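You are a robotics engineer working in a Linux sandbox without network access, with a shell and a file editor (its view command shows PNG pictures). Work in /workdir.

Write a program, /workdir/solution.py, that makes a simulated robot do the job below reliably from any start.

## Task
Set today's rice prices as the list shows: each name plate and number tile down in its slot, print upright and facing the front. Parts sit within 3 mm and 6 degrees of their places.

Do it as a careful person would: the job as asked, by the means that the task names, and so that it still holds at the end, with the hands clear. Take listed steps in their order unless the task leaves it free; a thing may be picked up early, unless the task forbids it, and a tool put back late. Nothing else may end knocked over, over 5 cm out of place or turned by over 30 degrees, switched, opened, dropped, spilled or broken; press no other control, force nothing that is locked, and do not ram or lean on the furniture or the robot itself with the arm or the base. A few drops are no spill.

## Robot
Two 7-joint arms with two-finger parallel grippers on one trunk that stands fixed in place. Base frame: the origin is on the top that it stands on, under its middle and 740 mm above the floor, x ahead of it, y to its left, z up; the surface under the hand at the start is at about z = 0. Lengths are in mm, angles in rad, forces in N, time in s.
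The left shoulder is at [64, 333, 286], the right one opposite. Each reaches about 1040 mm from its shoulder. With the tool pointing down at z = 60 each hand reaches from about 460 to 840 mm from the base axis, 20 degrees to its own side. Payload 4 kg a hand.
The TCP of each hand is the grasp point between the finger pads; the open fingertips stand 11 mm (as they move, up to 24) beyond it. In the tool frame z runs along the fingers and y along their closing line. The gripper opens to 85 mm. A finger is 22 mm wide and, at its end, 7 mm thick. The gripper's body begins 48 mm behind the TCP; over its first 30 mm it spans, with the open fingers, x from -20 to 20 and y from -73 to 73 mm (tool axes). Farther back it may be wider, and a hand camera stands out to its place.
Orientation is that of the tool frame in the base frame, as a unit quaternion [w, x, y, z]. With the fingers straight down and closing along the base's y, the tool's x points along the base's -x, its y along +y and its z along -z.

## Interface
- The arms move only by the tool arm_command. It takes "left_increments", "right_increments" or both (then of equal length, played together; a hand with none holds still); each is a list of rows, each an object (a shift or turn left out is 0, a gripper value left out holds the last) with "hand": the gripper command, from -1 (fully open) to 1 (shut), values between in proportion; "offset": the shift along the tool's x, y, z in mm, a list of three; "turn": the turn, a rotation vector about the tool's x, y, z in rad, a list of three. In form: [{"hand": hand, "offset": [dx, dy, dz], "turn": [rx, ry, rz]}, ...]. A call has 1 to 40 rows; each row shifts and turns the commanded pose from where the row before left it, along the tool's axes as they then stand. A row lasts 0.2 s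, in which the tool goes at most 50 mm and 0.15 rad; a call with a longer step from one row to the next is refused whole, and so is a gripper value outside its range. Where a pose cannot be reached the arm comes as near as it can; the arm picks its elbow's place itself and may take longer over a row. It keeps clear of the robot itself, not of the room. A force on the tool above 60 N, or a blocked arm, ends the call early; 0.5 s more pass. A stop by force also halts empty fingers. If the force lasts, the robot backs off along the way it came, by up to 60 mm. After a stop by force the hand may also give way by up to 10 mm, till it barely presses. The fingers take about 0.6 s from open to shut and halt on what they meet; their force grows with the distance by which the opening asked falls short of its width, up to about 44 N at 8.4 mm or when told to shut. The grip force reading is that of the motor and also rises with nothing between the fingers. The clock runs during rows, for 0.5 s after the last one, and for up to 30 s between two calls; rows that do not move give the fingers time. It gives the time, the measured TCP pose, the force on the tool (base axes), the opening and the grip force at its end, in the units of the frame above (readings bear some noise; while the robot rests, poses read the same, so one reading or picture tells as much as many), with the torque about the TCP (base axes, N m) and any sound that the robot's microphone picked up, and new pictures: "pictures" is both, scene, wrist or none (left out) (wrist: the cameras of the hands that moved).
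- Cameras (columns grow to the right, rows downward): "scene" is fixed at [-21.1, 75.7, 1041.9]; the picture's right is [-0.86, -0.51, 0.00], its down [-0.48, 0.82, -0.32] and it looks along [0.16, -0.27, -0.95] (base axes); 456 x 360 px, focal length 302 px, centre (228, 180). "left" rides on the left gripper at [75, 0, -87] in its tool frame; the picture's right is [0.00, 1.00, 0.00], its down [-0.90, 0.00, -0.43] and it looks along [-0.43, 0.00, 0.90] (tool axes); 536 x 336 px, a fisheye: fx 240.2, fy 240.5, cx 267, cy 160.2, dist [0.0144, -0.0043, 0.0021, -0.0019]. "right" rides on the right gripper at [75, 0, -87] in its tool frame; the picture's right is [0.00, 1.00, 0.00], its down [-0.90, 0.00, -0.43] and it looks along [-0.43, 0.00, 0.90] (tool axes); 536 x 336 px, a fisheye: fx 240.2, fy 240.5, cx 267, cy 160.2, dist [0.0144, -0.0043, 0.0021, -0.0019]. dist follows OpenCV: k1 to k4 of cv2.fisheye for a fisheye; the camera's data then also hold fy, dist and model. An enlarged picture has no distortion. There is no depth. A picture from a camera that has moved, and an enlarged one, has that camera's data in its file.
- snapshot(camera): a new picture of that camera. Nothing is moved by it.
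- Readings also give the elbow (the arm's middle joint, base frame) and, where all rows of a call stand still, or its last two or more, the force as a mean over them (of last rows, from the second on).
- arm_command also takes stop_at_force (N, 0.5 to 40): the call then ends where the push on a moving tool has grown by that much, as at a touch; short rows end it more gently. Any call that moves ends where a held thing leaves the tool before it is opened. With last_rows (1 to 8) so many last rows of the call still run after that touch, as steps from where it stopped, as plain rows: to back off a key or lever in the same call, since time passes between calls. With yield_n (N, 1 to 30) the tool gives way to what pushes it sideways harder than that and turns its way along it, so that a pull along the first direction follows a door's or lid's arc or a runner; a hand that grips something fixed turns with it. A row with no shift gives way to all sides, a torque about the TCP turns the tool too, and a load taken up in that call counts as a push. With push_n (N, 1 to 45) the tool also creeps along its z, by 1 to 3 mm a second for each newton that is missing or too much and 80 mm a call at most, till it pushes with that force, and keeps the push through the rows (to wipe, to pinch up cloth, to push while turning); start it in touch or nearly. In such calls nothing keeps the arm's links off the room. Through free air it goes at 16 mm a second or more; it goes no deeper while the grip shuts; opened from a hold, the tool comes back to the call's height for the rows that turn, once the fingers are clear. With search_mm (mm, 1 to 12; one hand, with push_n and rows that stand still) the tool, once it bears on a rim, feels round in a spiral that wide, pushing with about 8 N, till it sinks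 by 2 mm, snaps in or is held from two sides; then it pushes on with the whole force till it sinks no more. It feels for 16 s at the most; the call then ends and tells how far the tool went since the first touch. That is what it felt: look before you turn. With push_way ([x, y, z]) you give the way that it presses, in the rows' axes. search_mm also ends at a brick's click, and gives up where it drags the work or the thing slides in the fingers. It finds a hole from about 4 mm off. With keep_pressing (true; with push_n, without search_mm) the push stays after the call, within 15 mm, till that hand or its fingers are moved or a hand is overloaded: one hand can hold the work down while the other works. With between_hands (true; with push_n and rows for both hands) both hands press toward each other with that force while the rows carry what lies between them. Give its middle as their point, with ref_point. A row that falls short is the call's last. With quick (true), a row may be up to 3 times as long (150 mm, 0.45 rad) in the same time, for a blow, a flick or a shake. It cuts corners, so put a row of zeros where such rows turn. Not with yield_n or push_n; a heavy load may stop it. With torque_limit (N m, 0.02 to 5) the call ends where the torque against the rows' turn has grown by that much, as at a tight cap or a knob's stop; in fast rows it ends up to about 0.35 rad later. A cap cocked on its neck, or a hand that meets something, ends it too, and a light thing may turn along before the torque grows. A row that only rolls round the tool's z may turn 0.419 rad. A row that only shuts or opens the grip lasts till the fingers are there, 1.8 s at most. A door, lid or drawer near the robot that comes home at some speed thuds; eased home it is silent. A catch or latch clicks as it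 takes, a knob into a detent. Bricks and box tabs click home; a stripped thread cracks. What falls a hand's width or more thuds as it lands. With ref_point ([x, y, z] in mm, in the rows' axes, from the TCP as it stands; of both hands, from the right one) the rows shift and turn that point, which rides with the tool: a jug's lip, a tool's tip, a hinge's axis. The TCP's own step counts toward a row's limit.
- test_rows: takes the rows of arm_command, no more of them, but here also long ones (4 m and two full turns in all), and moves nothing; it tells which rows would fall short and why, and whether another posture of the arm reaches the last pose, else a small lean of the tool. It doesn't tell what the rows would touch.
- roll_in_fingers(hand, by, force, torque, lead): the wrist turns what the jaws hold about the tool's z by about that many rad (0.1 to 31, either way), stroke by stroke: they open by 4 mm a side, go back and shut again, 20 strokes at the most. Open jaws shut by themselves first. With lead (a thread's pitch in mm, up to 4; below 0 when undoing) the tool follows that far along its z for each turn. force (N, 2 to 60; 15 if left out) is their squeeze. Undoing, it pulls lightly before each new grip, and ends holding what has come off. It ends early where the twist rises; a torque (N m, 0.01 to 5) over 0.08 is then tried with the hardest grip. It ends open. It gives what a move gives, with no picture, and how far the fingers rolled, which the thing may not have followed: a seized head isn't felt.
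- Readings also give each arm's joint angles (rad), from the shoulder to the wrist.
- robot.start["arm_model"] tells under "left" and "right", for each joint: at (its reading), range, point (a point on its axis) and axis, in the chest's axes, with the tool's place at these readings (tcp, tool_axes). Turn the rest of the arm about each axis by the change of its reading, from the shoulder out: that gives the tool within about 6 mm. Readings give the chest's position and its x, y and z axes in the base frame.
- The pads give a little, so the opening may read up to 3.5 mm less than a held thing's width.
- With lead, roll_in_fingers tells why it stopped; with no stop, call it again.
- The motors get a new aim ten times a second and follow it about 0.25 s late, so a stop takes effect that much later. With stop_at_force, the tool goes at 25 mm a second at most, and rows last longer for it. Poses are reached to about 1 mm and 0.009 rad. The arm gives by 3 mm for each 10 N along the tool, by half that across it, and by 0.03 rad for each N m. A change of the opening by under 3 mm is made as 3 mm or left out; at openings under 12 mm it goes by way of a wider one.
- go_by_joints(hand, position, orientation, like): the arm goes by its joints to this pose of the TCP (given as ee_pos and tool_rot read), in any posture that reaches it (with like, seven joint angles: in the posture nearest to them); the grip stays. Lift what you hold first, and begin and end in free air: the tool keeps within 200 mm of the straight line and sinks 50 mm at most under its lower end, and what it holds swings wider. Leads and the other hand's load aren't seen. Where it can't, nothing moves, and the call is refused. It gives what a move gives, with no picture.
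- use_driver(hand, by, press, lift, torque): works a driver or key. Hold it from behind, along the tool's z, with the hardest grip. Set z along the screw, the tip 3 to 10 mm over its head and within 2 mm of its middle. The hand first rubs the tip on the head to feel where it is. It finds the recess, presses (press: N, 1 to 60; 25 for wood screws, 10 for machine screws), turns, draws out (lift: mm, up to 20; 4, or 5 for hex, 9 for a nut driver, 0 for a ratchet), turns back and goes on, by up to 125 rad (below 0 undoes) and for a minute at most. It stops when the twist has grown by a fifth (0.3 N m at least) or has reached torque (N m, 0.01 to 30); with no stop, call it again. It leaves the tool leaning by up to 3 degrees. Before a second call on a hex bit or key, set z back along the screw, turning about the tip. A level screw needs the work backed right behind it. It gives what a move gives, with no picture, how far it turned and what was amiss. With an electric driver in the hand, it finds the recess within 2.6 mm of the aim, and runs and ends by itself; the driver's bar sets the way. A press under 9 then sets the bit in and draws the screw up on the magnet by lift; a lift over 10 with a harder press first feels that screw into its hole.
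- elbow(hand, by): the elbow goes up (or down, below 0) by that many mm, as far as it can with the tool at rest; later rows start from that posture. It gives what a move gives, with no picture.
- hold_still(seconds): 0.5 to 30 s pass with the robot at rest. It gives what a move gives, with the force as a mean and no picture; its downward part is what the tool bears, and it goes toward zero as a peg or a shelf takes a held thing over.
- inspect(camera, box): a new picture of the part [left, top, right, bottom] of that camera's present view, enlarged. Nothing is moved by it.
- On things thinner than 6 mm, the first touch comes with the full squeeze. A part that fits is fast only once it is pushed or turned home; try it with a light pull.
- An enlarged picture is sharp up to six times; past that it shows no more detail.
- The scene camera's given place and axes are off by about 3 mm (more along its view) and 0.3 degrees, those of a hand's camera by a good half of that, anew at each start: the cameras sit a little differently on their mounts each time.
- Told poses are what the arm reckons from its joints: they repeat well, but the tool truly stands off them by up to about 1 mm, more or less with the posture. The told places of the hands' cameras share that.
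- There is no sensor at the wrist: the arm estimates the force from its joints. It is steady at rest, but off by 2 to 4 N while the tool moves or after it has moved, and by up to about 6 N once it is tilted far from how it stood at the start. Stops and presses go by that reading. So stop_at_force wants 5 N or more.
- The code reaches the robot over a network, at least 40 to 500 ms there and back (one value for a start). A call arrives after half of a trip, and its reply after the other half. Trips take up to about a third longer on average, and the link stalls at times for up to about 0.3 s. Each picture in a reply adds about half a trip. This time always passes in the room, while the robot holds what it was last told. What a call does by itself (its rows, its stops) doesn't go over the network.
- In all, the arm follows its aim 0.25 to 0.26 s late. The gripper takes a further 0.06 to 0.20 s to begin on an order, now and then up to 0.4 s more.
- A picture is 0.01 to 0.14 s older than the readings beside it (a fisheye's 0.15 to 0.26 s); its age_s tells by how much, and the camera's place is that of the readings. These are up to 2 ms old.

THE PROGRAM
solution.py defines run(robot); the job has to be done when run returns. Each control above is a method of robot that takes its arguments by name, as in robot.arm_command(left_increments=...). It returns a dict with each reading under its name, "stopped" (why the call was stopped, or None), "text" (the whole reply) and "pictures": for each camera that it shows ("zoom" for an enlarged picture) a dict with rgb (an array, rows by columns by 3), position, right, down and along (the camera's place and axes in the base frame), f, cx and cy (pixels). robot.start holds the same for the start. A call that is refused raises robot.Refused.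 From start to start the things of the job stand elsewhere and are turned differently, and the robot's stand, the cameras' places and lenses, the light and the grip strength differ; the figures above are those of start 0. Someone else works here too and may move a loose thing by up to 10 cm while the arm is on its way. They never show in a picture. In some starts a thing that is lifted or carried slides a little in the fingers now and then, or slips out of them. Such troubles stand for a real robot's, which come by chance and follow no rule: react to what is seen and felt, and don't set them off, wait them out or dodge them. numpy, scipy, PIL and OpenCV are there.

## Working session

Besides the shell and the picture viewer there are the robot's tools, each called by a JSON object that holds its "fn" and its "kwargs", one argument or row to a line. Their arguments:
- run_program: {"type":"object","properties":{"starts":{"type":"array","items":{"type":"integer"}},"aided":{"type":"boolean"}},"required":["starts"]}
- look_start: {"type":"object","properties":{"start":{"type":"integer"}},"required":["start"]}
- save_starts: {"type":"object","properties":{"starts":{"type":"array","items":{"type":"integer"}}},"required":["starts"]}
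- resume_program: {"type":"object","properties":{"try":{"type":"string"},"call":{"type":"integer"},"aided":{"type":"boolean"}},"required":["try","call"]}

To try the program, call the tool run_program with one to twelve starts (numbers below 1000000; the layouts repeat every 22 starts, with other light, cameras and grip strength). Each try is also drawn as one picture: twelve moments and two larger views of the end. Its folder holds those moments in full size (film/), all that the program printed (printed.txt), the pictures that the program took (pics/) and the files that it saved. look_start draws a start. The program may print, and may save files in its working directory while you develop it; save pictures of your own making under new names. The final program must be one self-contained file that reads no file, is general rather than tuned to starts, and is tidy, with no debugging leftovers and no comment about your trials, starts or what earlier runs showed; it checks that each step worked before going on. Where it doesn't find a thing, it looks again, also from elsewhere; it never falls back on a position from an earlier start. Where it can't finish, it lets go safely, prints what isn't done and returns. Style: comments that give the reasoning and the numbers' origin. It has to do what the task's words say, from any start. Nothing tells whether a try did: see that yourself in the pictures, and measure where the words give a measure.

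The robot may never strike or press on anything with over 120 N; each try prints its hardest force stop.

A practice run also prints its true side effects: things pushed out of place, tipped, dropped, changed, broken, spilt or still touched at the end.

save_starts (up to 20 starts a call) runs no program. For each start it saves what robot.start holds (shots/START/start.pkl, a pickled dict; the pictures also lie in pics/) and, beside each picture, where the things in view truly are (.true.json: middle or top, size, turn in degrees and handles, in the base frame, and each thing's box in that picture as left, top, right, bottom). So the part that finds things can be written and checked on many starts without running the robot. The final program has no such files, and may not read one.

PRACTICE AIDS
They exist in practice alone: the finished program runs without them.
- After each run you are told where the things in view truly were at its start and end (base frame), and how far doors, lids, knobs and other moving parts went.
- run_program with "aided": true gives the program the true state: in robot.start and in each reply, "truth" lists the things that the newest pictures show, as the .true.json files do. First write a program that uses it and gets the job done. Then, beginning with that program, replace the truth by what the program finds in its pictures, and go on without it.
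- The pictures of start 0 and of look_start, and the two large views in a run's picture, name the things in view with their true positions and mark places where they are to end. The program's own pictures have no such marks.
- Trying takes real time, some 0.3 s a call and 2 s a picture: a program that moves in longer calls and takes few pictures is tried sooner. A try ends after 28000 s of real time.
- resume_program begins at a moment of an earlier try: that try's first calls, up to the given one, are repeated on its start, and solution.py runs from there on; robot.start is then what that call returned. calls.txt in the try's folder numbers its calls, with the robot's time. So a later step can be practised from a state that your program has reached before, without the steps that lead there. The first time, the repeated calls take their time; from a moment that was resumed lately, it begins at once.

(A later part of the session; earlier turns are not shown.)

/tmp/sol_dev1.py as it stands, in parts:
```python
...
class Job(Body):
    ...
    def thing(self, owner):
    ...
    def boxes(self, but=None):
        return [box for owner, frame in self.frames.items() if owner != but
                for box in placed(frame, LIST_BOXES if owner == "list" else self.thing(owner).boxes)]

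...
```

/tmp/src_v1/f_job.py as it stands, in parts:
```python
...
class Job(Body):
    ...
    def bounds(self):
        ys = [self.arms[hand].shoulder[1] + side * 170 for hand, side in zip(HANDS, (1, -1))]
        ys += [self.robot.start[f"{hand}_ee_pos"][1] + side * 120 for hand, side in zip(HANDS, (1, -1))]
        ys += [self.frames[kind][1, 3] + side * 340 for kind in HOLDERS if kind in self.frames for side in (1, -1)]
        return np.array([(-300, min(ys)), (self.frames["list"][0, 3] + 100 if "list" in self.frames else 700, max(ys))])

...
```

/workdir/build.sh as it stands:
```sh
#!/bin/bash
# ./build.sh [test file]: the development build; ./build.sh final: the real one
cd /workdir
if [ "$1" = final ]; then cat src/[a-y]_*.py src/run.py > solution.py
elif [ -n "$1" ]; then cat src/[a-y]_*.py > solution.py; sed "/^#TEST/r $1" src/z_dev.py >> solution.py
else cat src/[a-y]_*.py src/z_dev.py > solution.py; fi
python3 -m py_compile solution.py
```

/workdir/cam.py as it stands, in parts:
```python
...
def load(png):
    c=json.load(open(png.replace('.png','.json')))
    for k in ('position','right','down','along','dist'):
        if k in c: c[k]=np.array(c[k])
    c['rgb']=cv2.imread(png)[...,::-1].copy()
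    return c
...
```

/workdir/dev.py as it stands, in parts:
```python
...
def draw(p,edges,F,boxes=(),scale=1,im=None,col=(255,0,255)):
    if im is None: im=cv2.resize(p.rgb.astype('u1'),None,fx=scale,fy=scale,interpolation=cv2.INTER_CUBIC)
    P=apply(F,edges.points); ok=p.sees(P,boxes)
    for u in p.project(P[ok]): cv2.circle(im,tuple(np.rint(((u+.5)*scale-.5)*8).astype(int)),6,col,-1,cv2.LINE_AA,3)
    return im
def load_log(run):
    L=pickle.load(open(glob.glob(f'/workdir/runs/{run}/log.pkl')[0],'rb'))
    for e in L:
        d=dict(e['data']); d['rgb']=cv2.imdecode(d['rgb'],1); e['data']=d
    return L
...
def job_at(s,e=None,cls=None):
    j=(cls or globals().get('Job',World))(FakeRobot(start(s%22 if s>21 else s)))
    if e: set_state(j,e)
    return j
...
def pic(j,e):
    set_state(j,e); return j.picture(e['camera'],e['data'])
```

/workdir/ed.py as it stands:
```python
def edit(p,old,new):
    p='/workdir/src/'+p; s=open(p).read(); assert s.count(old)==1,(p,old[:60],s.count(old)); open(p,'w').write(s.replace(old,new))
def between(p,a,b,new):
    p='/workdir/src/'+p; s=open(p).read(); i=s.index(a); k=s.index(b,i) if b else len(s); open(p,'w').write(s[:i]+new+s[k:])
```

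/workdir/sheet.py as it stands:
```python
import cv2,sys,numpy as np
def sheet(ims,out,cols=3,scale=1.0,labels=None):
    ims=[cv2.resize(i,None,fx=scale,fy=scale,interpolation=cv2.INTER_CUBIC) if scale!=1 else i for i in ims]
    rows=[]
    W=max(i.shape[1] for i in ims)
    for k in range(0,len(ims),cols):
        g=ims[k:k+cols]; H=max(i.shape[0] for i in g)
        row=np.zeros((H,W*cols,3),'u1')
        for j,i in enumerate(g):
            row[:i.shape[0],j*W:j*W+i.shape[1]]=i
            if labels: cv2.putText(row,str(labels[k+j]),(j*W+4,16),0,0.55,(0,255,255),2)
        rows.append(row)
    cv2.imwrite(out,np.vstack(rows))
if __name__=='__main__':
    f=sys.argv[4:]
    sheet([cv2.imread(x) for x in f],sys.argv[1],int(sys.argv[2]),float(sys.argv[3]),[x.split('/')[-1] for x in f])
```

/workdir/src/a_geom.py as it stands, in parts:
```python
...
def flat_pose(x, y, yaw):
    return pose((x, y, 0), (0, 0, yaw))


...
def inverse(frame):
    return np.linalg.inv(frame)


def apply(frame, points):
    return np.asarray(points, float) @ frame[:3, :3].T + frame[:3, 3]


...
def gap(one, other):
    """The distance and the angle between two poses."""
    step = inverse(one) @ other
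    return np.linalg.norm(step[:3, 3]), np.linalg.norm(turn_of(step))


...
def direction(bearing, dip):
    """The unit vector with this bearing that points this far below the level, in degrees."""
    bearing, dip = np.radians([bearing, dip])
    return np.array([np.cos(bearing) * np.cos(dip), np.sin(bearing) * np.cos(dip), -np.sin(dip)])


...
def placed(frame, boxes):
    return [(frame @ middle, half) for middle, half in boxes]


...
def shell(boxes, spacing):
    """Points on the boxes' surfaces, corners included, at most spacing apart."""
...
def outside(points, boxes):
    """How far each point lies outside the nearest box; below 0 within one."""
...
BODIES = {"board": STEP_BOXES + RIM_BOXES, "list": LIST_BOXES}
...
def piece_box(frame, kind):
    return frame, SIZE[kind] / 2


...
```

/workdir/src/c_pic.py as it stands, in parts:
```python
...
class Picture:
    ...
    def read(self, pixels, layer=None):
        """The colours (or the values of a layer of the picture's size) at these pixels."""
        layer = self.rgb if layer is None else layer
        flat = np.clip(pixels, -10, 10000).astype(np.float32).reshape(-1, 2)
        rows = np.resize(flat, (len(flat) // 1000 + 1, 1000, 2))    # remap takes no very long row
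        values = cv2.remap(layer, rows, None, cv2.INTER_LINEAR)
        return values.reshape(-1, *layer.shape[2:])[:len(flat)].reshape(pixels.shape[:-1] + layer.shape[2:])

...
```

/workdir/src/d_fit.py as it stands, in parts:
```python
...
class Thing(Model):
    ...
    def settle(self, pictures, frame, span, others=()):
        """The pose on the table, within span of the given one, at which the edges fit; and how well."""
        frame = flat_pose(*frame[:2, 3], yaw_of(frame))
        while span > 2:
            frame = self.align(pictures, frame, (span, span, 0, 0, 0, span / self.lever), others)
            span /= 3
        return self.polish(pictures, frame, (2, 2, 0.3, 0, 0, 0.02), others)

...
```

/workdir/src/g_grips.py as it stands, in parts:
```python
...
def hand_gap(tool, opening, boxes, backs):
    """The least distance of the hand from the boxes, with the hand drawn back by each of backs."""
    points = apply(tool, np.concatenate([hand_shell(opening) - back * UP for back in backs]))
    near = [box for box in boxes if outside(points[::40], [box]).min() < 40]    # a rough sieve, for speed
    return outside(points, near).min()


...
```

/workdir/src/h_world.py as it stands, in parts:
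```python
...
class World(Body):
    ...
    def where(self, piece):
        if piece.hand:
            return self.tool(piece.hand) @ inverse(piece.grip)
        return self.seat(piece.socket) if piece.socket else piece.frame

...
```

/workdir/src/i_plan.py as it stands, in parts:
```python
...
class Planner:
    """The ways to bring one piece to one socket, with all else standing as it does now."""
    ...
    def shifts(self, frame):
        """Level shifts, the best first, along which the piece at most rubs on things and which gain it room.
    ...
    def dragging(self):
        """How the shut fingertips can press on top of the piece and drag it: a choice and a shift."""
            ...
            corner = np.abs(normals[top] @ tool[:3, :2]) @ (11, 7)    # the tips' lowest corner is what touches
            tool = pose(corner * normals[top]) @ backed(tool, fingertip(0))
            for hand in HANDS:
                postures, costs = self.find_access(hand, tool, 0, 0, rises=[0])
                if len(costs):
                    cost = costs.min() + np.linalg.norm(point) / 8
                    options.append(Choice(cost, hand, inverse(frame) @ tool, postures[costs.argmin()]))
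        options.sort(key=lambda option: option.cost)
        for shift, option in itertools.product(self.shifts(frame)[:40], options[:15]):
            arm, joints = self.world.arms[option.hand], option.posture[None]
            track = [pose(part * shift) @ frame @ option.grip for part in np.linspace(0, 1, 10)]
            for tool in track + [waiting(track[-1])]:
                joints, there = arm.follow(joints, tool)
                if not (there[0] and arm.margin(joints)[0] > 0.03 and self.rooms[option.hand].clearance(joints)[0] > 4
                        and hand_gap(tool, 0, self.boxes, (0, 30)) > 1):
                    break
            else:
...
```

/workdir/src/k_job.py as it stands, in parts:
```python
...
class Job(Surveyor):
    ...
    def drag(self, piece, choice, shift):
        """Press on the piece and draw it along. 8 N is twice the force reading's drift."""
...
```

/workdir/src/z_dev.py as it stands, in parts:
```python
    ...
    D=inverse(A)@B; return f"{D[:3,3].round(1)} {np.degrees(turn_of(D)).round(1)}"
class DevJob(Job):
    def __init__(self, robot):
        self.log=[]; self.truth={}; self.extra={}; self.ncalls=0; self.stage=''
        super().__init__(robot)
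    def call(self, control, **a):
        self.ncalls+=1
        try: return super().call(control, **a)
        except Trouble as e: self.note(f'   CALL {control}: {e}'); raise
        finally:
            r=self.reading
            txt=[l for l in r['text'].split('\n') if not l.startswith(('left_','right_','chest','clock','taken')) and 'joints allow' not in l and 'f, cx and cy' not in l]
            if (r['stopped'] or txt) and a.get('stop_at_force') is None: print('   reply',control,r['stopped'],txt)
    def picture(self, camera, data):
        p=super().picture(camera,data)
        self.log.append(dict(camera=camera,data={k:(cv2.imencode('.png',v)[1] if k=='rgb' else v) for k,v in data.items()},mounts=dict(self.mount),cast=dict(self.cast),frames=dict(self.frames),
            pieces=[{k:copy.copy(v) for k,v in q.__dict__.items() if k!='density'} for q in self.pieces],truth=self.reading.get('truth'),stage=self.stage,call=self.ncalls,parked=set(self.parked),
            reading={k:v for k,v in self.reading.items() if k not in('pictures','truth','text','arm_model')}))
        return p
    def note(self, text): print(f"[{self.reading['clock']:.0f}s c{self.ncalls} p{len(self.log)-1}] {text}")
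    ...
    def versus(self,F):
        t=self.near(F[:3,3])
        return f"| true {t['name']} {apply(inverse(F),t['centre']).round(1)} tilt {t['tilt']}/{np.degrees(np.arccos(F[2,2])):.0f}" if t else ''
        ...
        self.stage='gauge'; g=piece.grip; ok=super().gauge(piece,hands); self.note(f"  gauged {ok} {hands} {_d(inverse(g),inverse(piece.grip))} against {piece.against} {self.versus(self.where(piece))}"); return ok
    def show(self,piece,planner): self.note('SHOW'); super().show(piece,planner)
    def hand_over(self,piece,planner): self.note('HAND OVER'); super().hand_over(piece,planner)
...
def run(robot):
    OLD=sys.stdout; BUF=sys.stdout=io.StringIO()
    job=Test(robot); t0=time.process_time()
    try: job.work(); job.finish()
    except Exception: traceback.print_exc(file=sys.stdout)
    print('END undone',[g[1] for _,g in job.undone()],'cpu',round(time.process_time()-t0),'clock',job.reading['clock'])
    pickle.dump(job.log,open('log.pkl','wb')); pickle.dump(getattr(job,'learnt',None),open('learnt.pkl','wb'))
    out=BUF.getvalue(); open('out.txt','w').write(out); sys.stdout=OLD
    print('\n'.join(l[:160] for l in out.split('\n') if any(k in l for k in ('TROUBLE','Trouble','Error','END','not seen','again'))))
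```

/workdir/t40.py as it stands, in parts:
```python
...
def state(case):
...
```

```bash
cd /workdir && export OMP_NUM_THREADS=1; cat > t41.py <<'EOF'
from t40 import *
j,piece,F=state(sys.argv[1]); P=Planner(j,piece,('board',4))
print([s[:2].round() for s in P.shifts(F)[:12]], apply(inverse(j.frames['list']),F[:3,3]), F)
print('bounds',j.bounds())
for o,fr in j.frames.items(): print(o,xy(fr), outside(shell([piece_box(F,piece.kind)],5),placed(fr,BODIES[o])).min())
EOF
python3 t41.py 14.5; python3 t40.py 14.5
```

```text
[array([-69.,  58.]), array([-59.,  10.]), array([-60.,   0.]), array([-58.,  69.]), array([-56.,  21.]), array([-59., -10.]), array([-60., 104.]), array([-75., 130.]), array([-56., -21.]), array([-77.,  92.]), array([-52.,  30.]), array([-62., 169.])] [ 21.03 -98.8    7.71] [[  -0.89   -0.04    0.46  524.  ]
 [   0.46    0.      0.89 -189.22]
 [  -0.04    1.      0.01    7.61]
 [   0.      0.      0.      1.  ]]
bounds [[-300.   -796.28]
 [ 723.36  505.31]]
list [ 623.36 -171.01   -0.1   -91.63] 0.034349486949199814
board [ 303.06 -178.62    0.12  -84.85] 95.12746078038569
tile [ 388.74 -456.28   -0.64  -93.2 ] 146.22641298069433
plate [185.61 100.92  -1.01 -65.71] 287.7525225113925
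14.5 [array([-69.,  58.]), array([-59.,  10.]), array([-60.,   0.]), array([-58.,  69.]), array([-56.,  21.]), array([-59., -10.]), array([-60., 104.]), array([-75., 130.]), array([-56., -21.]), array([-77.,  92.]), array([-52.,  30.]), array([-62., 169.])] gap to boxes 0.034349486949199814 [ 21.03 -98.8    7.71]
{'left': Counter({'spare': 359, 'dir': 24, 'table': 11, 'lift': 6}), 'right': Counter({'spare': 359, 'dir': 24, 'table': 11, 'lift': 6})}
[('l', 'lift', array([ 0.5, -0.2, -0.8])), ('r', 'lift', array([ 0.5, -0.2, -0.8])), ('l', 'lift', array([ 0.5, -0.1, -0.9])), ('r', 'lift', array([ 0.5, -0.1, -0.9])), ('l', 'lift', array([ 0.3, -0.3, -0.9])), ('r', 'lift', array([ 0.3, -0.3, -0.9])), ('l', 'lift', array([ 0.6,  0. , -0.8])), ('r', 'lift', array([ 0.6,  0. , -0.8])), ('l', 'lift', array([ 0.6, -0.3, -0.8])), ('r', 'lift', array([ 0.6, -0.3, -0.8])), ('l', 'lift', array([ 0.5, -0.1, -0.9])), ('r', 'lift', array([ 0.5, -0.1, -0.9]))]
```

```bash
cd /workdir && export OMP_NUM_THREADS=1; cat > t41.py <<'EOF'
from t40 import *
j,piece,F=state(sys.argv[1]); P=Planner(j,piece,('board',4))
S=P.shifts(F); print(len(S),[tuple(s[:2].round()) for s in S])
orig=P.find_access; n=[0,0]
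def fa(*a,**k):
    r=orig(*a,**k); n[0]+=1; n[1]+=len(r[1])>0
    if len(r[1]): print(a[0],a[1][:3,2].round(2),hand_gap(a[1],0,P.boxes,(0,30)))
    return r
P.find_access=fa
try: print(P.dragging())
except Trouble as e: print(e)
print(n)
EOF
python3 t41.py 14.5 | sed 's/np.float64//g'
```

```text
67 [((-69.0), (58.0)), ((-59.0), (10.0)), ((-60.0), (0.0)), ((-58.0), (69.0)), ((-56.0), (21.0)), ((-59.0), (-10.0)), ((-60.0), (104.0)), ((-75.0), (130.0)), ((-56.0), (-21.0)), ((-77.0), (92.0)), ((-52.0), (30.0)), ((-62.0), (169.0)), ((-78.0), (45.0)), ((-52.0), (-30.0)), ((-69.0), (-58.0)), ((-58.0), (-69.0)), ((-51.0), (141.0)), ((-46.0), (39.0)), ((-90.0), (156.0)), ((-45.0), (78.0)), ((-85.0), (31.0)), ((-46.0), (-39.0)), ((-78.0), (-45.0)), ((-60.0), (-104.0)), ((-41.0), (113.0)), ((-45.0), (-78.0)), ((-92.0), (77.0)), ((-89.0), (16.0)), ((-39.0), (46.0)), ((-85.0), (-31.0)), ((-77.0), (-92.0)), ((-96.0), (115.0)), ((-90.0), (0.0)), ((-39.0), (-46.0)), ((-89.0), (-16.0)), ((-31.0), (85.0)), ((-41.0), (-113.0)), ((-30.0), (52.0)), ((-30.0), (0.0)), ((-30.0), (5.0)), ((-30.0), (-5.0)), ((-31.0), (177.0)), ((-28.0), (10.0)), ((-28.0), (-10.0)), ((-30.0), (-52.0)), ((-26.0), (15.0)), ((-75.0), (-130.0)), ((-104.0), (60.0)), ((-26.0), (-15.0)), ((-31.0), (-85.0)), ((-92.0), (-77.0)), ((-26.0), (148.0)), ((-23.0), (19.0)), ((-23.0), (-19.0)), ((-96.0), (-115.0)), ((-21.0), (56.0)), ((-19.0), (23.0)), ((-21.0), (118.0)), ((-19.0), (-23.0)), ((-21.0), (-56.0)), ((-15.0), (26.0)), ((-16.0), (89.0)), ((-15.0), (-26.0)), ((-10.0), (28.0)), ((-10.0), (59.0)), ((-10.0), (-28.0)), ((-16.0), (-89.0))]
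left [ 0.54  0.33 -0.78] 1.1140603573504357
left [ 0.49  0.16 -0.86] 4.8860024432227505
right [ 0.49  0.16 -0.86] 4.8860024432227505
left [ 0.53 -0.23 -0.81] 3.1231351756035743
right [ 0.53 -0.23 -0.81] 3.1231351756035743
left [ 0.47 -0.02 -0.88] 0.6621718450122027
right [ 0.47 -0.02 -0.88] 0.6621718450122027
left [ 0.62 -0.13 -0.78] 5.007676264847751
right [ 0.62 -0.13 -0.78] 5.007676264847751
left [ 0.58 -0.21 -0.78] 2.4433949345589734
right [ 0.58 -0.21 -0.78] 2.4433949345589734
left [ 0.45 -0.59 -0.66] 7.608561102905711
right [ 0.45 -0.59 -0.66] 7.608561102905711
left [ 0.45  0.2  -0.87] 5.481757531098149
right [ 0.45  0.2  -0.87] 5.481757531098149
left [ 0.51 -0.23 -0.83] 5.364360218865482
right [ 0.51 -0.23 -0.83] 5.364360218865482
left [ 0.51  0.06 -0.86] 0.3541335859606711
right [ 0.51  0.06 -0.86] 0.3541335859606711
(<dev.Choice object at 0x7f76f62865f0>, array([-61.56, 169.14,  -0.  ]))
[1200, 19]
```

```bash
cd /workdir && cat > /tmp/e1.py <<'EOF'
from ed import *
edit('i_plan.py','self.shifts(frame)[:40]','self.shifts(frame)[:80]')
edit('z_dev.py','''    def show(self,piece,planner):''','''    def drag(self,piece,c,shift):
        self.note(f"DRAG {c.hand} by {shift} way {(self.where(piece)@c.grip)[:3,2]} {self.versus(self.where(piece))}"); super().drag(piece,c,shift)
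    def lay_down(self,piece): self.note('LAY DOWN'); super().lay_down(piece)
    def put_down(self,piece): self.note('PUT DOWN'); super().put_down(piece)
    def show(self,piece,planner):''')
edit('z_dev.py','''        self.ncalls+=1
''','''        self.ncalls+=1
        if self.reading['clock']>LIMIT: raise RuntimeError('time limit')
''')
edit('z_dev.py','''class DevJob(Job):''','''LIMIT=2500
class DevJob(Job):''')
edit('z_dev.py',"cv2.imencode('.png',v)[1]","cv2.imencode('.webp',v,[cv2.IMWRITE_WEBP_QUALITY,101])[1]")
edit('z_dev.py',"pickle.dump(job.log,open('log.pkl','wb'));","[pickle.dump(job.log[k:k+100],open(f'log{k//100 or str()}.pkl','wb')) for k in range(0,len(job.log),100)];")
EOF
python3 /tmp/e1.py && python3 - <<'EOF'
import re
s=open('/workdir/dev.py').read()
s=s.replace("""    L=pickle.load(open(glob.glob(f'/workdir/runs/{run}/log.pkl')[0],'rb'))
""","""    L=[e for f in sorted(glob.glob(f'/workdir/runs/{run}/log*.pkl')) for e in pickle.load(open(f,'rb'))]
""")
open('/workdir/dev.py','w').write(s)
import cv2,numpy as np,time
v=cv2.imread('/workdir/start0/pics/000_left.png'); t=time.time(); b=cv2.imencode('.webp',v,[cv2.IMWRITE_WEBP_QUALITY,101])[1]; print(len(b),len(cv2.imencode('.png',v)[1]),time.time()-t,(cv2.imdecode(b,1)==v).all())
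EOF
./build.sh && echo ok
```

```text
235472 343589 0.09711289405822754 True
ok
```

{"fn": "run_program", "kwargs": {
  "starts": [2,10,11],
  "aided": true
}}

```text
start 2: the program ran to its end; ended at 543 s after 291 calls; force stops 0; side effects: none; picture: runs/014_start2/film.png
truly, at the start (base frame, mm): red rice plate middle [387.0, 629.0, 48.0], turned -97.0 degrees; white rice plate middle [331.0, 636.0, 48.0], turned -97.0 degrees; brown rice plate middle [371.0, 510.0, 48.0], turned -97.0 degrees; sticky rice plate middle [316.0, 517.0, 48.0], turned -97.0 degrees; number five tile middle [223.0, 91.0, 48.0], turned -82.0 degrees; number two tile middle [174.0, 84.0, 48.0], turned -82.0 degrees; number four tile middle [124.0, 77.0, 48.0], turned -82.0 degrees; number four tile middle [233.0, 22.0, 48.0], turned -82.0 degrees; number eight tile middle [184.0, 15.0, 48.0], turned -82.0 degrees; number seven tile middle [135.0, 7.0, 48.0], turned -82.0 degrees; number six tile middle [244.0, -47.0, 48.0], turned -82.0 degrees; number six tile middle [145.0, -62.0, 48.0], turned -82.0 degrees; rice price list middle [522.0, 166.0, 173.0], turned -93.0 degrees; plate holder middle [351.0, 573.0, 15.0], turned -97.0 degrees; number three tile middle [194.0, -55.0, 48.0], turned -82.0 degrees; right clip middle [591.0, 481.0, 53.0], turned to -0.0 degrees (shut 0.0, open 100.0)
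truly, at the end (base frame, mm): red rice plate middle [353.0, 325.0, 122.0], turned -96.0 degrees; white rice plate middle [307.0, 329.0, 98.0], turned -96.0 degrees; brown rice plate middle [262.0, 334.0, 74.0], turned -96.0 degrees; sticky rice plate middle [216.0, 339.0, 50.0], turned -96.0 degrees; number five tile middle [298.0, 237.0, 98.0], turned -96.0 degrees; number two tile middle [201.0, 192.0, 50.0], turned -96.0 degrees; number four tile middle [293.0, 184.0, 98.0], turned -96.0 degrees; number four tile middle [247.0, 188.0, 74.0], turned -96.0 degrees; number eight tile middle [338.0, 178.0, 122.0], turned -96.0 degrees; number seven tile middle [207.0, 246.0, 50.0], turned -96.0 degrees; number six tile middle [252.0, 241.0, 74.0], turned -96.0 degrees; number six tile middle [344.0, 231.0, 122.0], turned -96.0 degrees; salt carton middle [459.0, -319.0, 45.0], turned -95.0 degrees; plate holder middle [351.0, 573.0, 15.0], turned -97.0 degrees
truly, parts that move: right clip turns from 0 (shut) to 100 (open) degrees: -0 at the start, -0 to -0 on the way, -0 at the end
solution.py:2245: RuntimeWarning: invalid value encountered in arccos
  return f"| true {t['name']} {apply(inverse(F),t['centre']).round(1)} tilt {t['tilt']}/{np.degrees(np.arccos(F[2,2])):.0f}" if t else ''
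   reply arm_command stopped in row 3 (left hand): it sank and bears again, or is held from two sides; the commanded pose is now the measured one ['the left too
END undone [] cpu 36 clock 543.4

start 10: the program ran to its end; ended at 698 s after 325 calls; force stops 0; side effects: none; picture: runs/014_start10/film.png
truly, at the start (base frame, mm): red rice plate middle [285.0, 172.0, 48.0], turned -102.0 degrees; white rice plate middle [230.0, 184.0, 48.0], turned -102.0 degrees; brown rice plate middle [261.0, 55.0, 48.0], turned -102.0 degrees; sticky rice plate middle [206.0, 66.0, 48.0], turned -102.0 degrees; number five tile middle [303.0, -390.0, 48.0], turned -79.0 degrees; number two tile middle [254.0, -399.0, 48.0], turned -79.0 degrees; number four tile middle [205.0, -408.0, 48.0], turned -79.0 degrees; number four tile middle [316.0, -459.0, 48.0], turned -79.0 degrees; number eight tile middle [267.0, -468.0, 48.0], turned -79.0 degrees; number seven tile middle [218.0, -477.0, 48.0], turned -79.0 degrees; number six tile middle [329.0, -528.0, 48.0], turned -79.0 degrees; number six tile middle [230.0, -546.0, 48.0], turned -79.0 degrees; rice price list middle [541.0, -350.0, 173.0], turned -81.0 degrees; number three tile middle [280.0, -537.0, 48.0], turned -79.0 degrees; digit holder middle [267.0, -468.0, 15.0], turned -79.0 degrees; right clip middle [566.0, 24.0, 53.0], turned to -0.0 degrees (shut 0.0, open 100.0)
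truly, at the end (base frame, mm): red rice plate middle [335.0, -143.0, 122.0], turned -94.0 degrees; white rice plate middle [289.0, -140.0, 98.0], turned -94.0 degrees; brown rice plate middle [243.0, -137.0, 74.0], turned -93.0 degrees; sticky rice plate middle [197.0, -134.0, 50.0], turned -94.0 degrees; number five tile middle [283.0, -232.0, 98.0], turned -94.0 degrees; number two tile middle [188.0, -281.0, 50.0], turned -94.0 degrees; number four tile middle [234.0, -283.0, 74.0], turned -93.0 degrees; number four tile middle [280.0, -287.0, 98.0], turned -94.0 degrees; number eight tile middle [325.0, -289.0, 122.0], turned -93.0 degrees; number seven tile middle [191.0, -226.0, 50.0], turned -94.0 degrees; number six tile middle [329.0, -235.0, 122.0], turned -94.0 degrees; number six tile middle [238.0, -230.0, 74.0], turned -94.0 degrees; number three tile middle [279.0, -537.0, 48.0], turned -80.0 degrees; digit holder middle [267.0, -468.0, 15.0], turned -80.0 degrees; salt carton middle [467.0, -781.0, 45.0], turned -93.0 degrees; flour carton middle [539.0, 361.0, 45.0], turned -95.0 degrees
truly, parts that move: right clip turns from 0 (shut) to 100 (open) degrees: -0 at the start, -0 to -0 on the way, -0 at the end; left clip turns from 0 (shut) to 100 (open) degrees: -0 at the start, -0 to -0 on the way, -0 at the end
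solution.py:2245: RuntimeWarning: invalid value encountered in arccos
  return f"| true {t['name']} {apply(inverse(F),t['centre']).round(1)} tilt {t['tilt']}/{np.degrees(np.arccos(F[2,2])):.0f}" if t else ''
[387s c168 p35] TROUBLE tile from seat 1: the tile holder was not where it had been
END undone [] cpu 56 clock 697.6

start 11: the program ran to its end; ended at 556 s after 282 calls; force stops 0; side effects: none; picture: runs/014_start11/film.png
truly, at the start (base frame, mm): red rice plate middle [177.0, 148.0, 48.0], turned -69.0 degrees; white rice plate middle [125.0, 128.0, 48.0], turned -69.0 degrees; brown rice plate middle [220.0, 36.0, 48.0], turned -69.0 degrees; sticky rice plate middle [168.0, 16.0, 48.0], turned -69.0 degrees; number five tile middle [351.0, -428.0, 48.0], turned -91.0 degrees; number two tile middle [301.0, -427.0, 48.0], turned -91.0 degrees; number four tile middle [251.0, -427.0, 48.0], turned -91.0 degrees; number four tile middle [350.0, -498.0, 48.0], turned -91.0 degrees; number eight tile middle [300.0, -497.0, 48.0], turned -91.0 degrees; number seven tile middle [250.0, -497.0, 48.0], turned -91.0 degrees; number six tile middle [349.0, -568.0, 48.0], turned -91.0 degrees; number six tile middle [249.0, -567.0, 48.0], turned -91.0 degrees; rice price list middle [573.0, -183.0, 173.0], turned -86.0 degrees; number three tile middle [299.0, -567.0, 48.0], turned -91.0 degrees; right clip middle [578.0, 71.0, 53.0], turned to -0.0 degrees (shut 0.0, open 100.0); digit holder middle [300.0, -497.0, 15.0], turned -91.0 degrees
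truly, at the end (base frame, mm): red rice plate middle [381.0, -134.0, 122.0], turned -83.0 degrees; white rice plate middle [335.0, -138.0, 98.0], turned -83.0 degrees; brown rice plate middle [289.0, -145.0, 74.0], turned -83.0 degrees; sticky rice plate middle [244.0, -150.0, 50.0], turned -83.0 degrees; number five tile middle [346.0, -231.0, 98.0], turned -83.0 degrees; number two tile middle [261.0, -296.0, 50.0], turned -83.0 degrees; number four tile middle [352.0, -285.0, 98.0], turned -83.0 degrees; number four tile middle [306.0, -290.0, 74.0], turned -83.0 degrees; number eight tile middle [397.0, -279.0, 122.0], turned -83.0 degrees; number seven tile middle [254.0, -242.0, 50.0], turned -83.0 degrees; number six tile middle [300.0, -237.0, 74.0], turned -83.0 degrees; number six tile middle [391.0, -226.0, 122.0], turned -83.0 degrees; number three tile middle [299.0, -567.0, 48.0], turned -91.0 degrees; flour carton middle [491.0, 398.0, 45.0], turned -84.0 degrees; digit holder middle [299.0, -497.0, 15.0], turned -91.0 degrees
truly, parts that move: right clip turns from 0 (shut) to 100 (open) degrees: -0 at the start, -0 to -0 on the way, -0 at the end
solution.py:2245: RuntimeWarning: invalid value encountered in arccos
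  return f"| true {t['name']} {apply(inverse(F),t['centre']).round(1)} tilt {t['tilt']}/{np.degrees(np.arccos(F[2,2])):.0f}" if t else ''
END undone [] cpu 35 clock 556.2
```

```bash
cd /workdir && cut -c1-190 runs/014_start2/out.txt | head -150
```

```text
[96s c47 p11] survey [('list', array([518.99, 164.49,  -0.97, -93.32])), ('board', array([277.69, 275.8 ,   0.06, -96.35])), ('tile', array([184.03,  13.96,  -0.25, -81.56])), ('plate', arra
[96s c47 p11] mounts ['[ 0.3  0.1 -1.4] [-0.   0.1  0. ]', '[1.4 1.3 0.4] [-0.1  0.1  0. ]']
[96s c47 p11] --- take plate from seat 2 right cost 5.7 grip at [ 4.  0. 18.] way [-0.64  0.   -0.77] closing [0. 1. 0.]
[124s c56 p12] measure ('plate', 1) moved [-1.1  0.2  0.3] [ 0.   0.  -0.4] support 0.51
[124s c56 p12]   top 0.02 | true sticky rice plate [1.9 0.5 0.1] tilt 0/0
[129s c57 p12]   feel short 0.8 [ 0.4  0.7 -0.1] [ 0.1 -0.2 -0.1] f [1.1, -1.8, -0.7] None
[135s c61 p12]   feel short 0.4 [ 0.1 -0.3  0.3] [-0.3  0.   0.1] f [1.1, -1.8, 1.4] None
[138s c63 p12] put ('board', 0) right
[144s c66 p13] measure ('board', 0) moved [-0.1  0.8 -0.1] [-0.  0. -0.] support 0.78
[149s c68 p13]   feel short 2.8 [ 2.2 -0.7 -1.6] [-0.1  0.3 -0. ] f [0.4, -1.1, 3.3] None
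[149s c68 p13]   insert True at [-0.61  0.72 -0.34]
[153s c71 p14]   top 0.03 | true sticky rice plate [ 0.6 -0.2  0. ] tilt 0/0
[153s c71 p14] --- take tile from seat 2 right cost 4.8 grip at [ 0.  0. 36.] way [ 0.  0. -1.] closing [0. 1. 0.]
[164s c75 p15] measure ('tile', 1) moved [-0.3 -0.3  0. ] [ 0.   0.  -0.3] support 0.59
[164s c75 p15]   top 0.02 | true number seven tile [0.3 0.7 0.2] tilt 0/0
[168s c76 p15]   feel short 1.0 [0.2 0.2 0.9] [ 0.2 -0.2 -0.3] f [2.4, 0.0, -1.4] None
[172s c78 p15]   feel short 0.8 [-0.1 -0.   0.8] [-0.2 -0.   0.2] f [1.9, -1.2, -1.5] None
[175s c80 p15] put ('board', 1) right
[179s c83 p16] measure ('board', 1) moved [ 1.2 -0.2  0.1] [0. 0. 0.] support 0.75
[184s c85 p16]   feel short 2.6 [ 0.4 -0.1 -2.6] [-0.1 -0.1 -0.2] f [1.8, -1.0, 3.2] None
[184s c85 p16]   insert True at [-0.08  0.39 -0.44]
[187s c88 p17]   top 0.02 | true number seven tile [-0.2  1.4 -0.1] tilt 0/0
[187s c88 p17] --- take tile from seat 4 right cost 0.7 grip at [ 0.  0. 20.] way [ 0.  0. -1.] closing [0. 1. 0.]
[192s c91 p18] measure ('tile', 3) moved [-0.2 -0.7  0. ] [0. 0. 0.] support 0.62
[192s c91 p18]   top 0.01 | true number two tile [-0.3  1.   0.2] tilt 0/0
[195s c92 p18]   feel short 0.3 [ 0.2 -0.  -0.2] [0.2 0.  0.1] f [0.8, 1.1, 0.0] None
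[199s c94 p18]   feel short 0.6 [-0.5  0.3  0.3] [-0.1  0.1 -0.1] f [0.7, -0.8, 0.6] None
[202s c96 p18] put ('board', 2) right
[205s c99 p19] measure ('board', 2) moved [ 0.1  0.5 -0.3] [0. 0. 0.] support 0.80
[212s c103 p19]   feel short 2.9 [-0.2 -0.4 -2.9] [-0.5  0.2 -0.2] f [-0.6, -1.2, 6.4] None
[212s c103 p19]   insert True at [-0.4  -0.13 -0.12]
[216s c106 p20]   top 0.01 | true number two tile [0.1 0.9 0.2] tilt 0/0
[216s c106 p20] --- take plate from seat 4 right cost 4.8 grip at [ 4.  0. 18.] way [-0.64  0.   -0.77] closing [0. 1. 0.]
[228s c110 p21] measure ('plate', 3) moved [-0.5  0.1  0.2] [0. 0. 0.] support 0.64
[228s c110 p21]   top 0.02 | true brown rice plate [ 1.8 -0.2 -0.1] tilt 0/0
[233s c111 p21]   feel short 1.3 [-1.3 -0.2  0.2] [ 0.1 -0.2  0.1] f [0.4, -2.1, 0.5] None
[237s c114 p21]   feel short 0.0 [-0.  0.  0.] [-0.  -0.1  0.1] f [0.7, -0.9, 1.3] None
[241s c116 p21] put ('board', 3) right
[246s c119 p22] measure ('board', 3) moved [-1.9 -0.1  0.1] [ 0.   0.  -0.1] support 0.76
[254s c123 p22]   feel short 2.6 [ 1.5 -0.5 -2. ] [ 0.1 -0.2  0.3] f [1.2, -2.0, 3.9] None
[254s c123 p22]   insert True at [-0.47 -0.08 -0.47]
[257s c126 p23]   top 0.02 | true brown rice plate [ 1.1 -0.1  0.1] tilt 0/0
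[257s c126 p23] --- take tile from seat 9 right cost 1.0 grip at [ 0.  0. 20.] way [ 0.  0. -1.] closing [0. 1. 0.]
[267s c130 p24] measure ('tile', 8) moved [-0.7  1.2  0.1] [0. 0. 0.] support 0.67
[267s c130 p24]   top 0.02 | true number six tile [0.1 0.5 0.1] tilt 0/0
[270s c131 p24]   feel short 0.6 [ 0.4 -0.2 -0.3] [ 0.  -0.2  0. ] f [0.6, -0.9, -1.1] None
[274s c133 p24]   feel short 1.1 [-0.4 -0.3  1. ] [-0.   0.2 -0. ] f [1.2, -0.4, -0.3] None
[277s c135 p24] put ('board', 4) right
[282s c138 p25] measure ('board', 4) moved [ 1.3 -0.6 -0. ] [0.  0.  0.1] support 0.77
[288s c142 p25]   feel short 3.1 [-0.   0.4 -3.1] [ 0.2 -0.   0.3] f [0.1, -0.3, 4.1] None
[288s c142 p25]   insert True at [ 0.35 -0.05  0.08]
[293s c146 p26]   top 0.04 | true number six tile [0.3 0.9 0.1] tilt 0/0
[293s c146 p26] --- take tile from seat 8 right cost 0.7 grip at [ 0.  0. 20.] way [ 0.  0. -1.] closing [0. 1. 0.]
[298s c149 p27] measure ('tile', 7) moved [ 0.1 -0.6  0. ] [0. 0. 0.] support 0.61
[298s c149 p27]   top 0.01 | true number four tile [ 0.1 -0.   0.1] tilt 0/0
[301s c150 p27]   feel short 0.5 [ 0.2 -0.4  0.2] [ 0.2  0.  -0.1] f [0.4, 0.5, -0.7] None
[305s c152 p27]   feel short 1.0 [ 0.3 -0.6 -0.7] [ 0.2  0.  -0.1] f [-0.2, 0.2, -0.8] None
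[308s c154 p27] put ('board', 5) right
[312s c157 p28] measure ('board', 5) moved [ 0.1  0.8 -0.1] [0. 0. 0.] support 0.77
[318s c161 p28]   feel short 3.0 [ 0.3 -0.4 -3. ] [-0.2  0.1 -0.2] f [1.6, -0.8, 3.9] None
[318s c161 p28]   insert True at [-0.4   0.33 -0.02]
[322s c164 p29]   top 0.04 | true number four tile [-0.6  1.1  0.2] tilt 0/nan
[322s c164 p29] --- take plate from seat 1 left cost 2.5 grip at [-1.  0. 20.] way [ 0.17 -0.   -0.98] closing [-0. -1.  0.]
[335s c171 p30] measure ('plate', 0) moved [ 1.7 -0.3 -0.2] [0.  0.  0.4] support 0.67
[335s c171 p30]   top 0.0 | true white rice plate [ 0.6 -0.3  0. ] tilt 0/0
[339s c172 p30]   feel short 1.3 [ 0.9 -0.9 -0. ] [-0.3  0.3 -0.1] f [-1.8, -0.6, 2.7] None
[345s c176 p30]   feel short 1.2 [0.3 1.2 0.3] [-0.3  0.3 -0.1] f [-1.2, -1.4, 3.5] None
[348s c178 p30] put ('board', 6) left
[352s c181 p31] measure ('board', 6) moved [-0.6  0.5  0.1] [0.  0.  0.3] support 0.77
[358s c185 p31]   feel short 2.9 [ 0.4  0.2 -2.8] [0.  0.2 0.3] f [-0.5, -0.2, 3.0] stopped in row 8 (left hand): the force on the tool changed by as much as was asked; the commanded pose no
[358s c185 p31]   insert True at [-0.17  0.07 -0.14]
[362s c188 p32]   top 0.03 | true white rice plate [ 0.4 -1.1  0.1] tilt 0/0
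[362s c188 p32] --- take tile from seat 7 right cost 1.4 grip at [ 0.  0. 20.] way [ 0.  0. -1.] closing [0. 1. 0.]
[373s c194 p33] measure ('tile', 6) moved [ 0.3 -1.  -0.1] [ 0.   0.  -0.1] support 0.68
[373s c194 p33]   top 0.01 | true number five tile [-0.1  0.7  0.2] tilt 0/0
[376s c195 p33]   feel short 0.3 [0.2 0.1 0.1] [-0.3  0.2  0. ] f [0.5, -0.3, 0.2] None
[379s c197 p33]   feel short 0.6 [ 0.2 -0.2  0.6] [-0.3 -0.3 -0.1] f [0.3, -0.4, -2.7] None
[383s c199 p33] put ('board', 7) right
[387s c202 p34] measure ('board', 7) moved [ 0.1 -1.2 -0.1] [ 0.   0.  -0.3] support 0.78
[393s c206 p34]   feel short 11.6 [ -0.2   0.4 -11.6] [ 0.3  0.2 -0.2] f [1.3, 0.1, 0.3] stopped in row 8 (right hand): the force on the tool changed by as much as was asked; the commanded p
[394s c207 p34]   feel short 3.1 [ 0.   0.2 -3.1] [-0.1 -0.2 -0.2] f [0.8, -1.4, 4.5] None
[394s c207 p34]   insert True at [0.18 0.02 0.07]
[398s c210 p35]   top 0.03 | true number five tile [-0.4  1.   0.1] tilt 0/0
[398s c210 p35] --- take tile from seat 1 right cost 1.0 grip at [ 0.  0. 20.] way [ 0.  0. -1.] closing [0. 1. 0.]
[403s c213 p36] measure ('tile', 0) moved [1.  0.3 0.1] [ 0.   0.  -0.1] support 0.56
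[403s c213 p36]   top 0.03 | true number four tile [-1.   0.3  0.1] tilt 0/0
[406s c214 p36]   feel short 0.6 [-0.1 -0.6  0.1] [-0.1 -0.1 -0.3] f [2.1, -2.5, 0.0] None
[410s c216 p36]   feel short 0.4 [-0.   0.1 -0.3] [-0.1 -0.1  0.2] f [1.6, 0.3, -1.8] None
[414s c218 p36] put ('board', 8) right
[417s c221 p37] measure ('board', 8) moved [-0.1  0.6  0.1] [ 0.  0. -0.] support 0.75
[422s c223 p37]   feel short 11.4 [ -0.2  -0.3 -11.4] [-0.3  0.3 -0.5] f [0.2, -1.8, -0.3] stopped in row 8 (right hand): the force on the tool changed by as much as was asked; the commanded
[423s c224 p37]   feel short 3.2 [ 0.5  0.2 -3.2] [ 0.2 -0.   0. ] f [0.3, -3.5, 3.7] None
[423s c224 p37]   insert True at [0.24 0.44 0.15]
[427s c227 p38]   top 0.04 | true number four tile [-1.1  1.3  0. ] tilt 0/0
[427s c227 p38] --- take plate from seat 3 left cost 1.4 grip at [ 0.  0. 20.] way [ 0.  0. -1.] closing [-0. -1.  0.]
[437s c233 p39] measure ('plate', 2) moved [ 0.1 -0.1 -0. ] [ 0.   0.  -0.1] support 0.64
[437s c233 p39]   top 0.02 | true red rice plate [0.1 0.1 0.1] tilt 0/0
[440s c234 p39]   feel short 0.6 [-0.   0.1  0.6] [ 0.   0.2 -0.2] f [0.2, -0.9, 3.5] None
[444s c236 p39]   feel short 0.7 [-0.3 -0.3 -0.6] [0.  0.2 0.4] f [-0.2, -0.6, 3.3] None
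[447s c238 p39] put ('board', 9) left
[451s c241 p40] measure ('board', 9) moved [ 0.   0.5 -0.1] [0.  0.  0.3] support 0.72
[456s c243 p40]   feel short 8.9 [ 0.3  0.3 -8.9] [ 0.6 -0.1  0.1] f [0.1, -1.4, 2.0] stopped in row 8 (left hand): the force on the tool changed by as much as was asked; the commanded pose 
[456s c243 p40]   insert True at [-0.3  -0.28  5.93]
[459s c246 p41]   top 0.03 | true red rice plate [-0.5 -0.8  0.2] tilt 0/0
[459s c246 p41] --- take tile from seat 3 left cost 1.2 grip at [ 1. -0. 20.] way [-0.17  0.   -0.98] closing [-0. -1.  0.]
[467s c249 p42] measure ('tile', 2) moved [-0.6  1.2 -0.2] [0.  0.  0.5] support 0.53
[467s c249 p42]   top 0.01 | true number six tile [-0.2 -0.   0.3] tilt 0/nan
[470s c250 p42]   feel short 0.8 [0.2 0.2 0.7] [-0.1  0.1 -0.1] f [0.2, -0.7, 3.6] None
[474s c252 p42]   feel short 1.0 [ 0.3 -1.   0.2] [-0.1  0.1 -0.1] f [1.3, -1.7, 2.2] None
[477s c254 p42] put ('board', 10) left
[482s c257 p43] measure ('board', 10) moved [0.2 0.2 0. ] [ 0.  0. -0.] support 0.67
[486s c259 p43]   feel short 11.9 [ -2.1  -0.2 -11.7] [0.2 0.2 0.2] f [1.2, -0.7, 4.3] stopped in row 7 (left hand): the force on the tool changed by as much as was asked; the commanded pose
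[487s c260 p43]   feel short 11.6 [ -2.   -0.3 -11.4] [0. 0. 0.] f [1.0, 0.1, 4.1] stopped in row 3 (left hand): the force on the tool changed by as much as was asked; the commanded pose now
   reply arm_command stopped in row 3 (left hand): it sank and bears again, or is held from two sides; the commanded pose is now the measured one ['the left tool went since the first touch: 
[490s c261 p43]   insert True at [ 0.37 -0.18 -0.35]
[494s c264 p44]   top 0.02 | true number six tile [ 0.6 -0.1  0.2] tilt 0/0
[494s c264 p44] --- take tile from seat 5 left cost 1.0 grip at [ 0.  0. 20.] way [ 0.  0. -1.] closing [-0. -1.  0.]
[498s c267 p45] measure ('tile', 4) moved [0.4 0.1 0.1] [ 0.   0.  -0.1] support 0.65
[498s c267 p45]   top 0.04 | true number eight tile [-1.  -0.2  0.2] tilt 0/0
[501s c268 p45]   feel short 0.6 [-0.2  0.3  0.4] [-0.1 -0.2  0.1] f [1.8, -1.7, 3.6] None
[507s c272 p45]   feel short 0.9 [-0.5  0.3  0.6] [-0.1 -0.3  0.1] f [-0.2, -1.3, 3.0] None
[511s c274 p45] put ('board', 11) left
[515s c277 p46] measure ('board', 11) moved [ 0.3  0.1 -0.1] [ 0.  0. -0.] support 0.69
[520s c279 p46]   feel short 11.8 [  0.2  -0.2 -11.8] [ 0.  -0.   0.1] f [0.1, 0.7, 1.3] stopped in row 8 (left hand): the force on the tool changed by as much as was asked; the commanded po
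[521s c280 p46]   feel short 3.1 [ 0.1 -0.1 -3.1] [ 0.  -0.   0.1] f [-0.5, -1.1, 2.5] stopped in row 3 (left hand): the force on the tool changed by as much as was asked; the commanded pose
[521s c280 p46]   insert True at [ 0.05 -0.07  0.13]
[524s c283 p47]   top 0.0 | true number eight tile [-0.3 -0.5  0.2] tilt 0/nan
[524s c283 p47] check
[532s c288 p48]   fit 0.71 [0.4 0.  0.6] [-0.2  0.2  0. ] | true sticky rice plate [-1.4  0.2 -0.5] tilt 0/0
[532s c288 p48]   fit 0.72 [ 0.2 -0.4  1.7] [0.1 0.3 0.3] | true number seven tile [-0.7  1.4 -1.7] tilt 0/0
[532s c288 p48]   fit 0.87 [ 0.3 -0.5  1.8] [0.3 0.1 0.1] | true number two tile [-0.5  1.1 -1.7] tilt 0/0
[532s c288 p48]   fit 0.44 [ 1.  -0.   0.1] [ 0.  -0.  -0.1] | true brown rice plate [-1.8  0.6 -0. ] tilt 0/0
[532s c288 p48]   fit 0.35 [ 0.8 -0.2 -0.2] [0.  1.7 0.4] | true number six tile [-1.   0.4  0.2] tilt 0/2
[532s c288 p48]   fit 0.47 [-0.7 -0.2  0.2] [0.2 0.6 0.2] | true number four tile [-0.3  1.  -0.1] tilt 0/1
[532s c288 p48]   fit 0.55 [ 0.4 -0.2  0. ] [0.4 0.3 0.2] | true white rice plate [-0.8 -0.   0. ] tilt 0/1
[532s c288 p48]   fit 0.68 [-0.3 -0.3  0.4] [0.3 0.4 0.4] | true number five tile [-0.7  0.7 -0.4] tilt 0/0
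[532s c288 p48]   fit 0.54 [-0.7 -0.1  0.2] [ 0.2 -0.1  0. ] | true number four tile [-1.1  1.  -0.1] tilt 0/0
[532s c288 p48]   fit 0.44 [ 0.4 -0.1 -0.4] [0.2 0.1 0.1] | true red rice plate [-1.6  0.   0.5] tilt 0/0
[532s c288 p48]   fit 0.41 [ 0.3  0.  -0.4] [0.2 1.  0.3] | true number six tile [-0.1  0.7  0.5] tilt 0/1
[532s c288 p48]   fit 0.44 [ 0.5 -0.1 -0.3] [ 0.3 -0.2 -0.1] | true number eight tile [-1.   0.4  0.4] tilt 0/0
END undone [] cpu 36 clock 543.4
```

```bash
cd /workdir && grep -n -B14 -A14 TROUBLE runs/014_start10/out.txt | cut -c1-200; grep -h "support" runs/014_start1[01]/out.txt | awk '{print $NF}' | sort | head -12 | tr '\n' ' '
```

```text
44-[331s c141 p29]   top 0.06 | true brown rice plate [0.5 0.  0.1] tilt 0/0
45-[331s c141 p29] --- take tile from seat 3 left cost 5.2 grip at [-4.  0. 18.] way [ 0.64 -0.   -0.77] closing [-0. -1.  0.]
46-[343s c144 p30] measure ('tile', 2) moved [-0.2  0.1  0.1] [ 0.  0. -0.] support 0.53
47-[343s c144 p30]   top 0.02 | true number six tile [ 0.3 -0.1 -0. ] tilt 0/0
48-[348s c145 p30]   feel short 1.5 [-0.5  1.2  0.8] [-0.4 -0.   0.1] f [-2.1, -1.8, 0.0] None
49-[354s c148 p30]   feel short 0.8 [-0.4  0.4 -0.6] [-0.  -0.1 -0.2] f [-2.7, -2.5, -0.2] None
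50-[357s c150 p30] put ('board', 4) left
51-[360s c152 p30]    CALL go_by_joints: it found no way there; nothing moved
52-[366s c156 p31] measure ('board', 4) moved [ 0.3  0.6 -0.1] [0. 0. 0.] support 0.73
53-[372s c158 p31]   feel short 11.9 [ 7.4  0.5 -9.2] [-0. -0.  0.] f [-0.5, -2.8, -0.8] stopped in row 8 (left hand): the force on the tool changed by as much as was asked; the commanded pose now lie
54-[373s c159 p31]   feel short 3.1 [ 1.5  0.2 -2.7] [-0. -0.  0.] f [-2.9, 2.7, 5.0] None
55-[373s c159 p31]   insert True at [-0.18  0.57  0.07]
56-[377s c162 p32]   top 0.04 | true number six tile [0.3 0.3 0.2] tilt 0/0
57-[377s c162 p32] --- take tile from seat 1 left cost 1.6 grip at [-1.  0. 20.] way [ 0.17 -0.   -0.98] closing [-0. -1.  0.]
58:[387s c168 p35] TROUBLE tile from seat 1: the tile holder was not where it had been
59-tile from seat 1: the tile holder was not where it had been
60-[387s c168 p35] --- take tile from seat 1 left cost 1.6 grip at [-1.  0. 20.] way [ 0.17 -0.   -0.98] closing [-0. -1.  0.]
61-[393s c171 p36] measure ('tile', 0) moved [-0.3 -0.6  0.2] [ 0.   0.  -0.1] support 0.45
62-[393s c171 p36]   top 0.04 | true number four tile [0.  0.6 0. ] tilt 0/0
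63-[397s c172 p36]   feel short 1.1 [-1.1 -0.3 -0.4] [-0.  -0.1  0.2] f [-2.3, -0.4, -0.2] None
64-[401s c174 p36]   feel short 0.5 [ 0.2 -0.4  0.2] [0.4 0.1 0. ] f [-2.3, -1.2, -0.5] None
65-[405s c176 p36] put ('board', 5) left
66-[409s c179 p37] measure ('board', 5) moved [-0.1 -0.7  0.1] [0. 0. 0.] support 0.74
67-[416s c183 p37]   feel short 3.3 [ 0.9 -0.3 -3.1] [ 0.   0.2 -0.3] f [-1.5, 1.7, 2.6] None
68-[416s c183 p37]   insert True at [ 0.33 -0.32  0.23]
69-[420s c186 p38]   top 0.03 | true number four tile [-0.4  0.2  0.1] tilt 0/0
70-[420s c186 p38] --- take plate from seat 1 right cost 1.5 grip at [ 0.  0. 20.] way [ 0.  0. -1.] closing [0. 1. 0.]
71-[441s c195 p39] measure ('plate', 0) moved [-0.8  0.1  0.1] [ 0.  0. -0.] support 0.57
72-[441s c195 p39]   top 0.02 | true white rice plate [ 0.1  0.3 -0.1] tilt 0/0
0.45 0.47 0.48 0.50 0.51 0.52 0.53 0.57 0.62 0.62 0.65 0.65 
```

```bash
cd /workdir && export OMP_NUM_THREADS=1; cat > t42.py <<'EOF'
from dev import *
run=sys.argv[1]; s=int(run.split('start')[1]); L=load_log(run); ims=[]
for a in sys.argv[3:]:
    i=int(a); e=L[i]; j=job_at(s,e); p=pic(j,e); o=sys.argv[2]; T=j.thing(o)
    F,sup=T.settle([p],j.frames[o],6,j.boxes(but=o)); print(i,sup,gap(F,j.frames[o]))
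    rng=np.random.default_rng(0); print(' false',[round(T.settle([p],j.frames[o]@flat_pose(*(direction(b,0)[:2]*d),y),6,j.boxes(but=o))[1],2) for b,d,y in zip(rng.uniform(0,360,14),rng.uniform(12,100,14),rng.normal(size=14)*0.05)])
    ims.append(draw(p,T.edges,F,placed(F,T.boxes)+j.boxes(but=o),scale=1.5)[...,::-1])
sheet(ims,'view/a.png',2,1,sys.argv[3:])
EOF
python3 t42.py 014_start10 tile 33 36 | sed 's/np.float64//g'
```

```text
33 0.40893866758759895 ((0.21579552007819378), (0.00030064312224071567))
 false [(0.1), (0.16), (0.17), (0.2), (0.05), (0.07), (0.09), (0.1), (0.09), (0.11), (0.09), (0.16), (0.08), (0.09)]
36 0.45048450071814217 ((0.6626883461255346), (0.0010608394117224286))
 false [(0.11), (0.16), (0.21), (0.13), (0.05), (0.06), (0.12), (0.11), (0.11), (0.09), (0.08), (0.16), (0.09), (0.08)]
```

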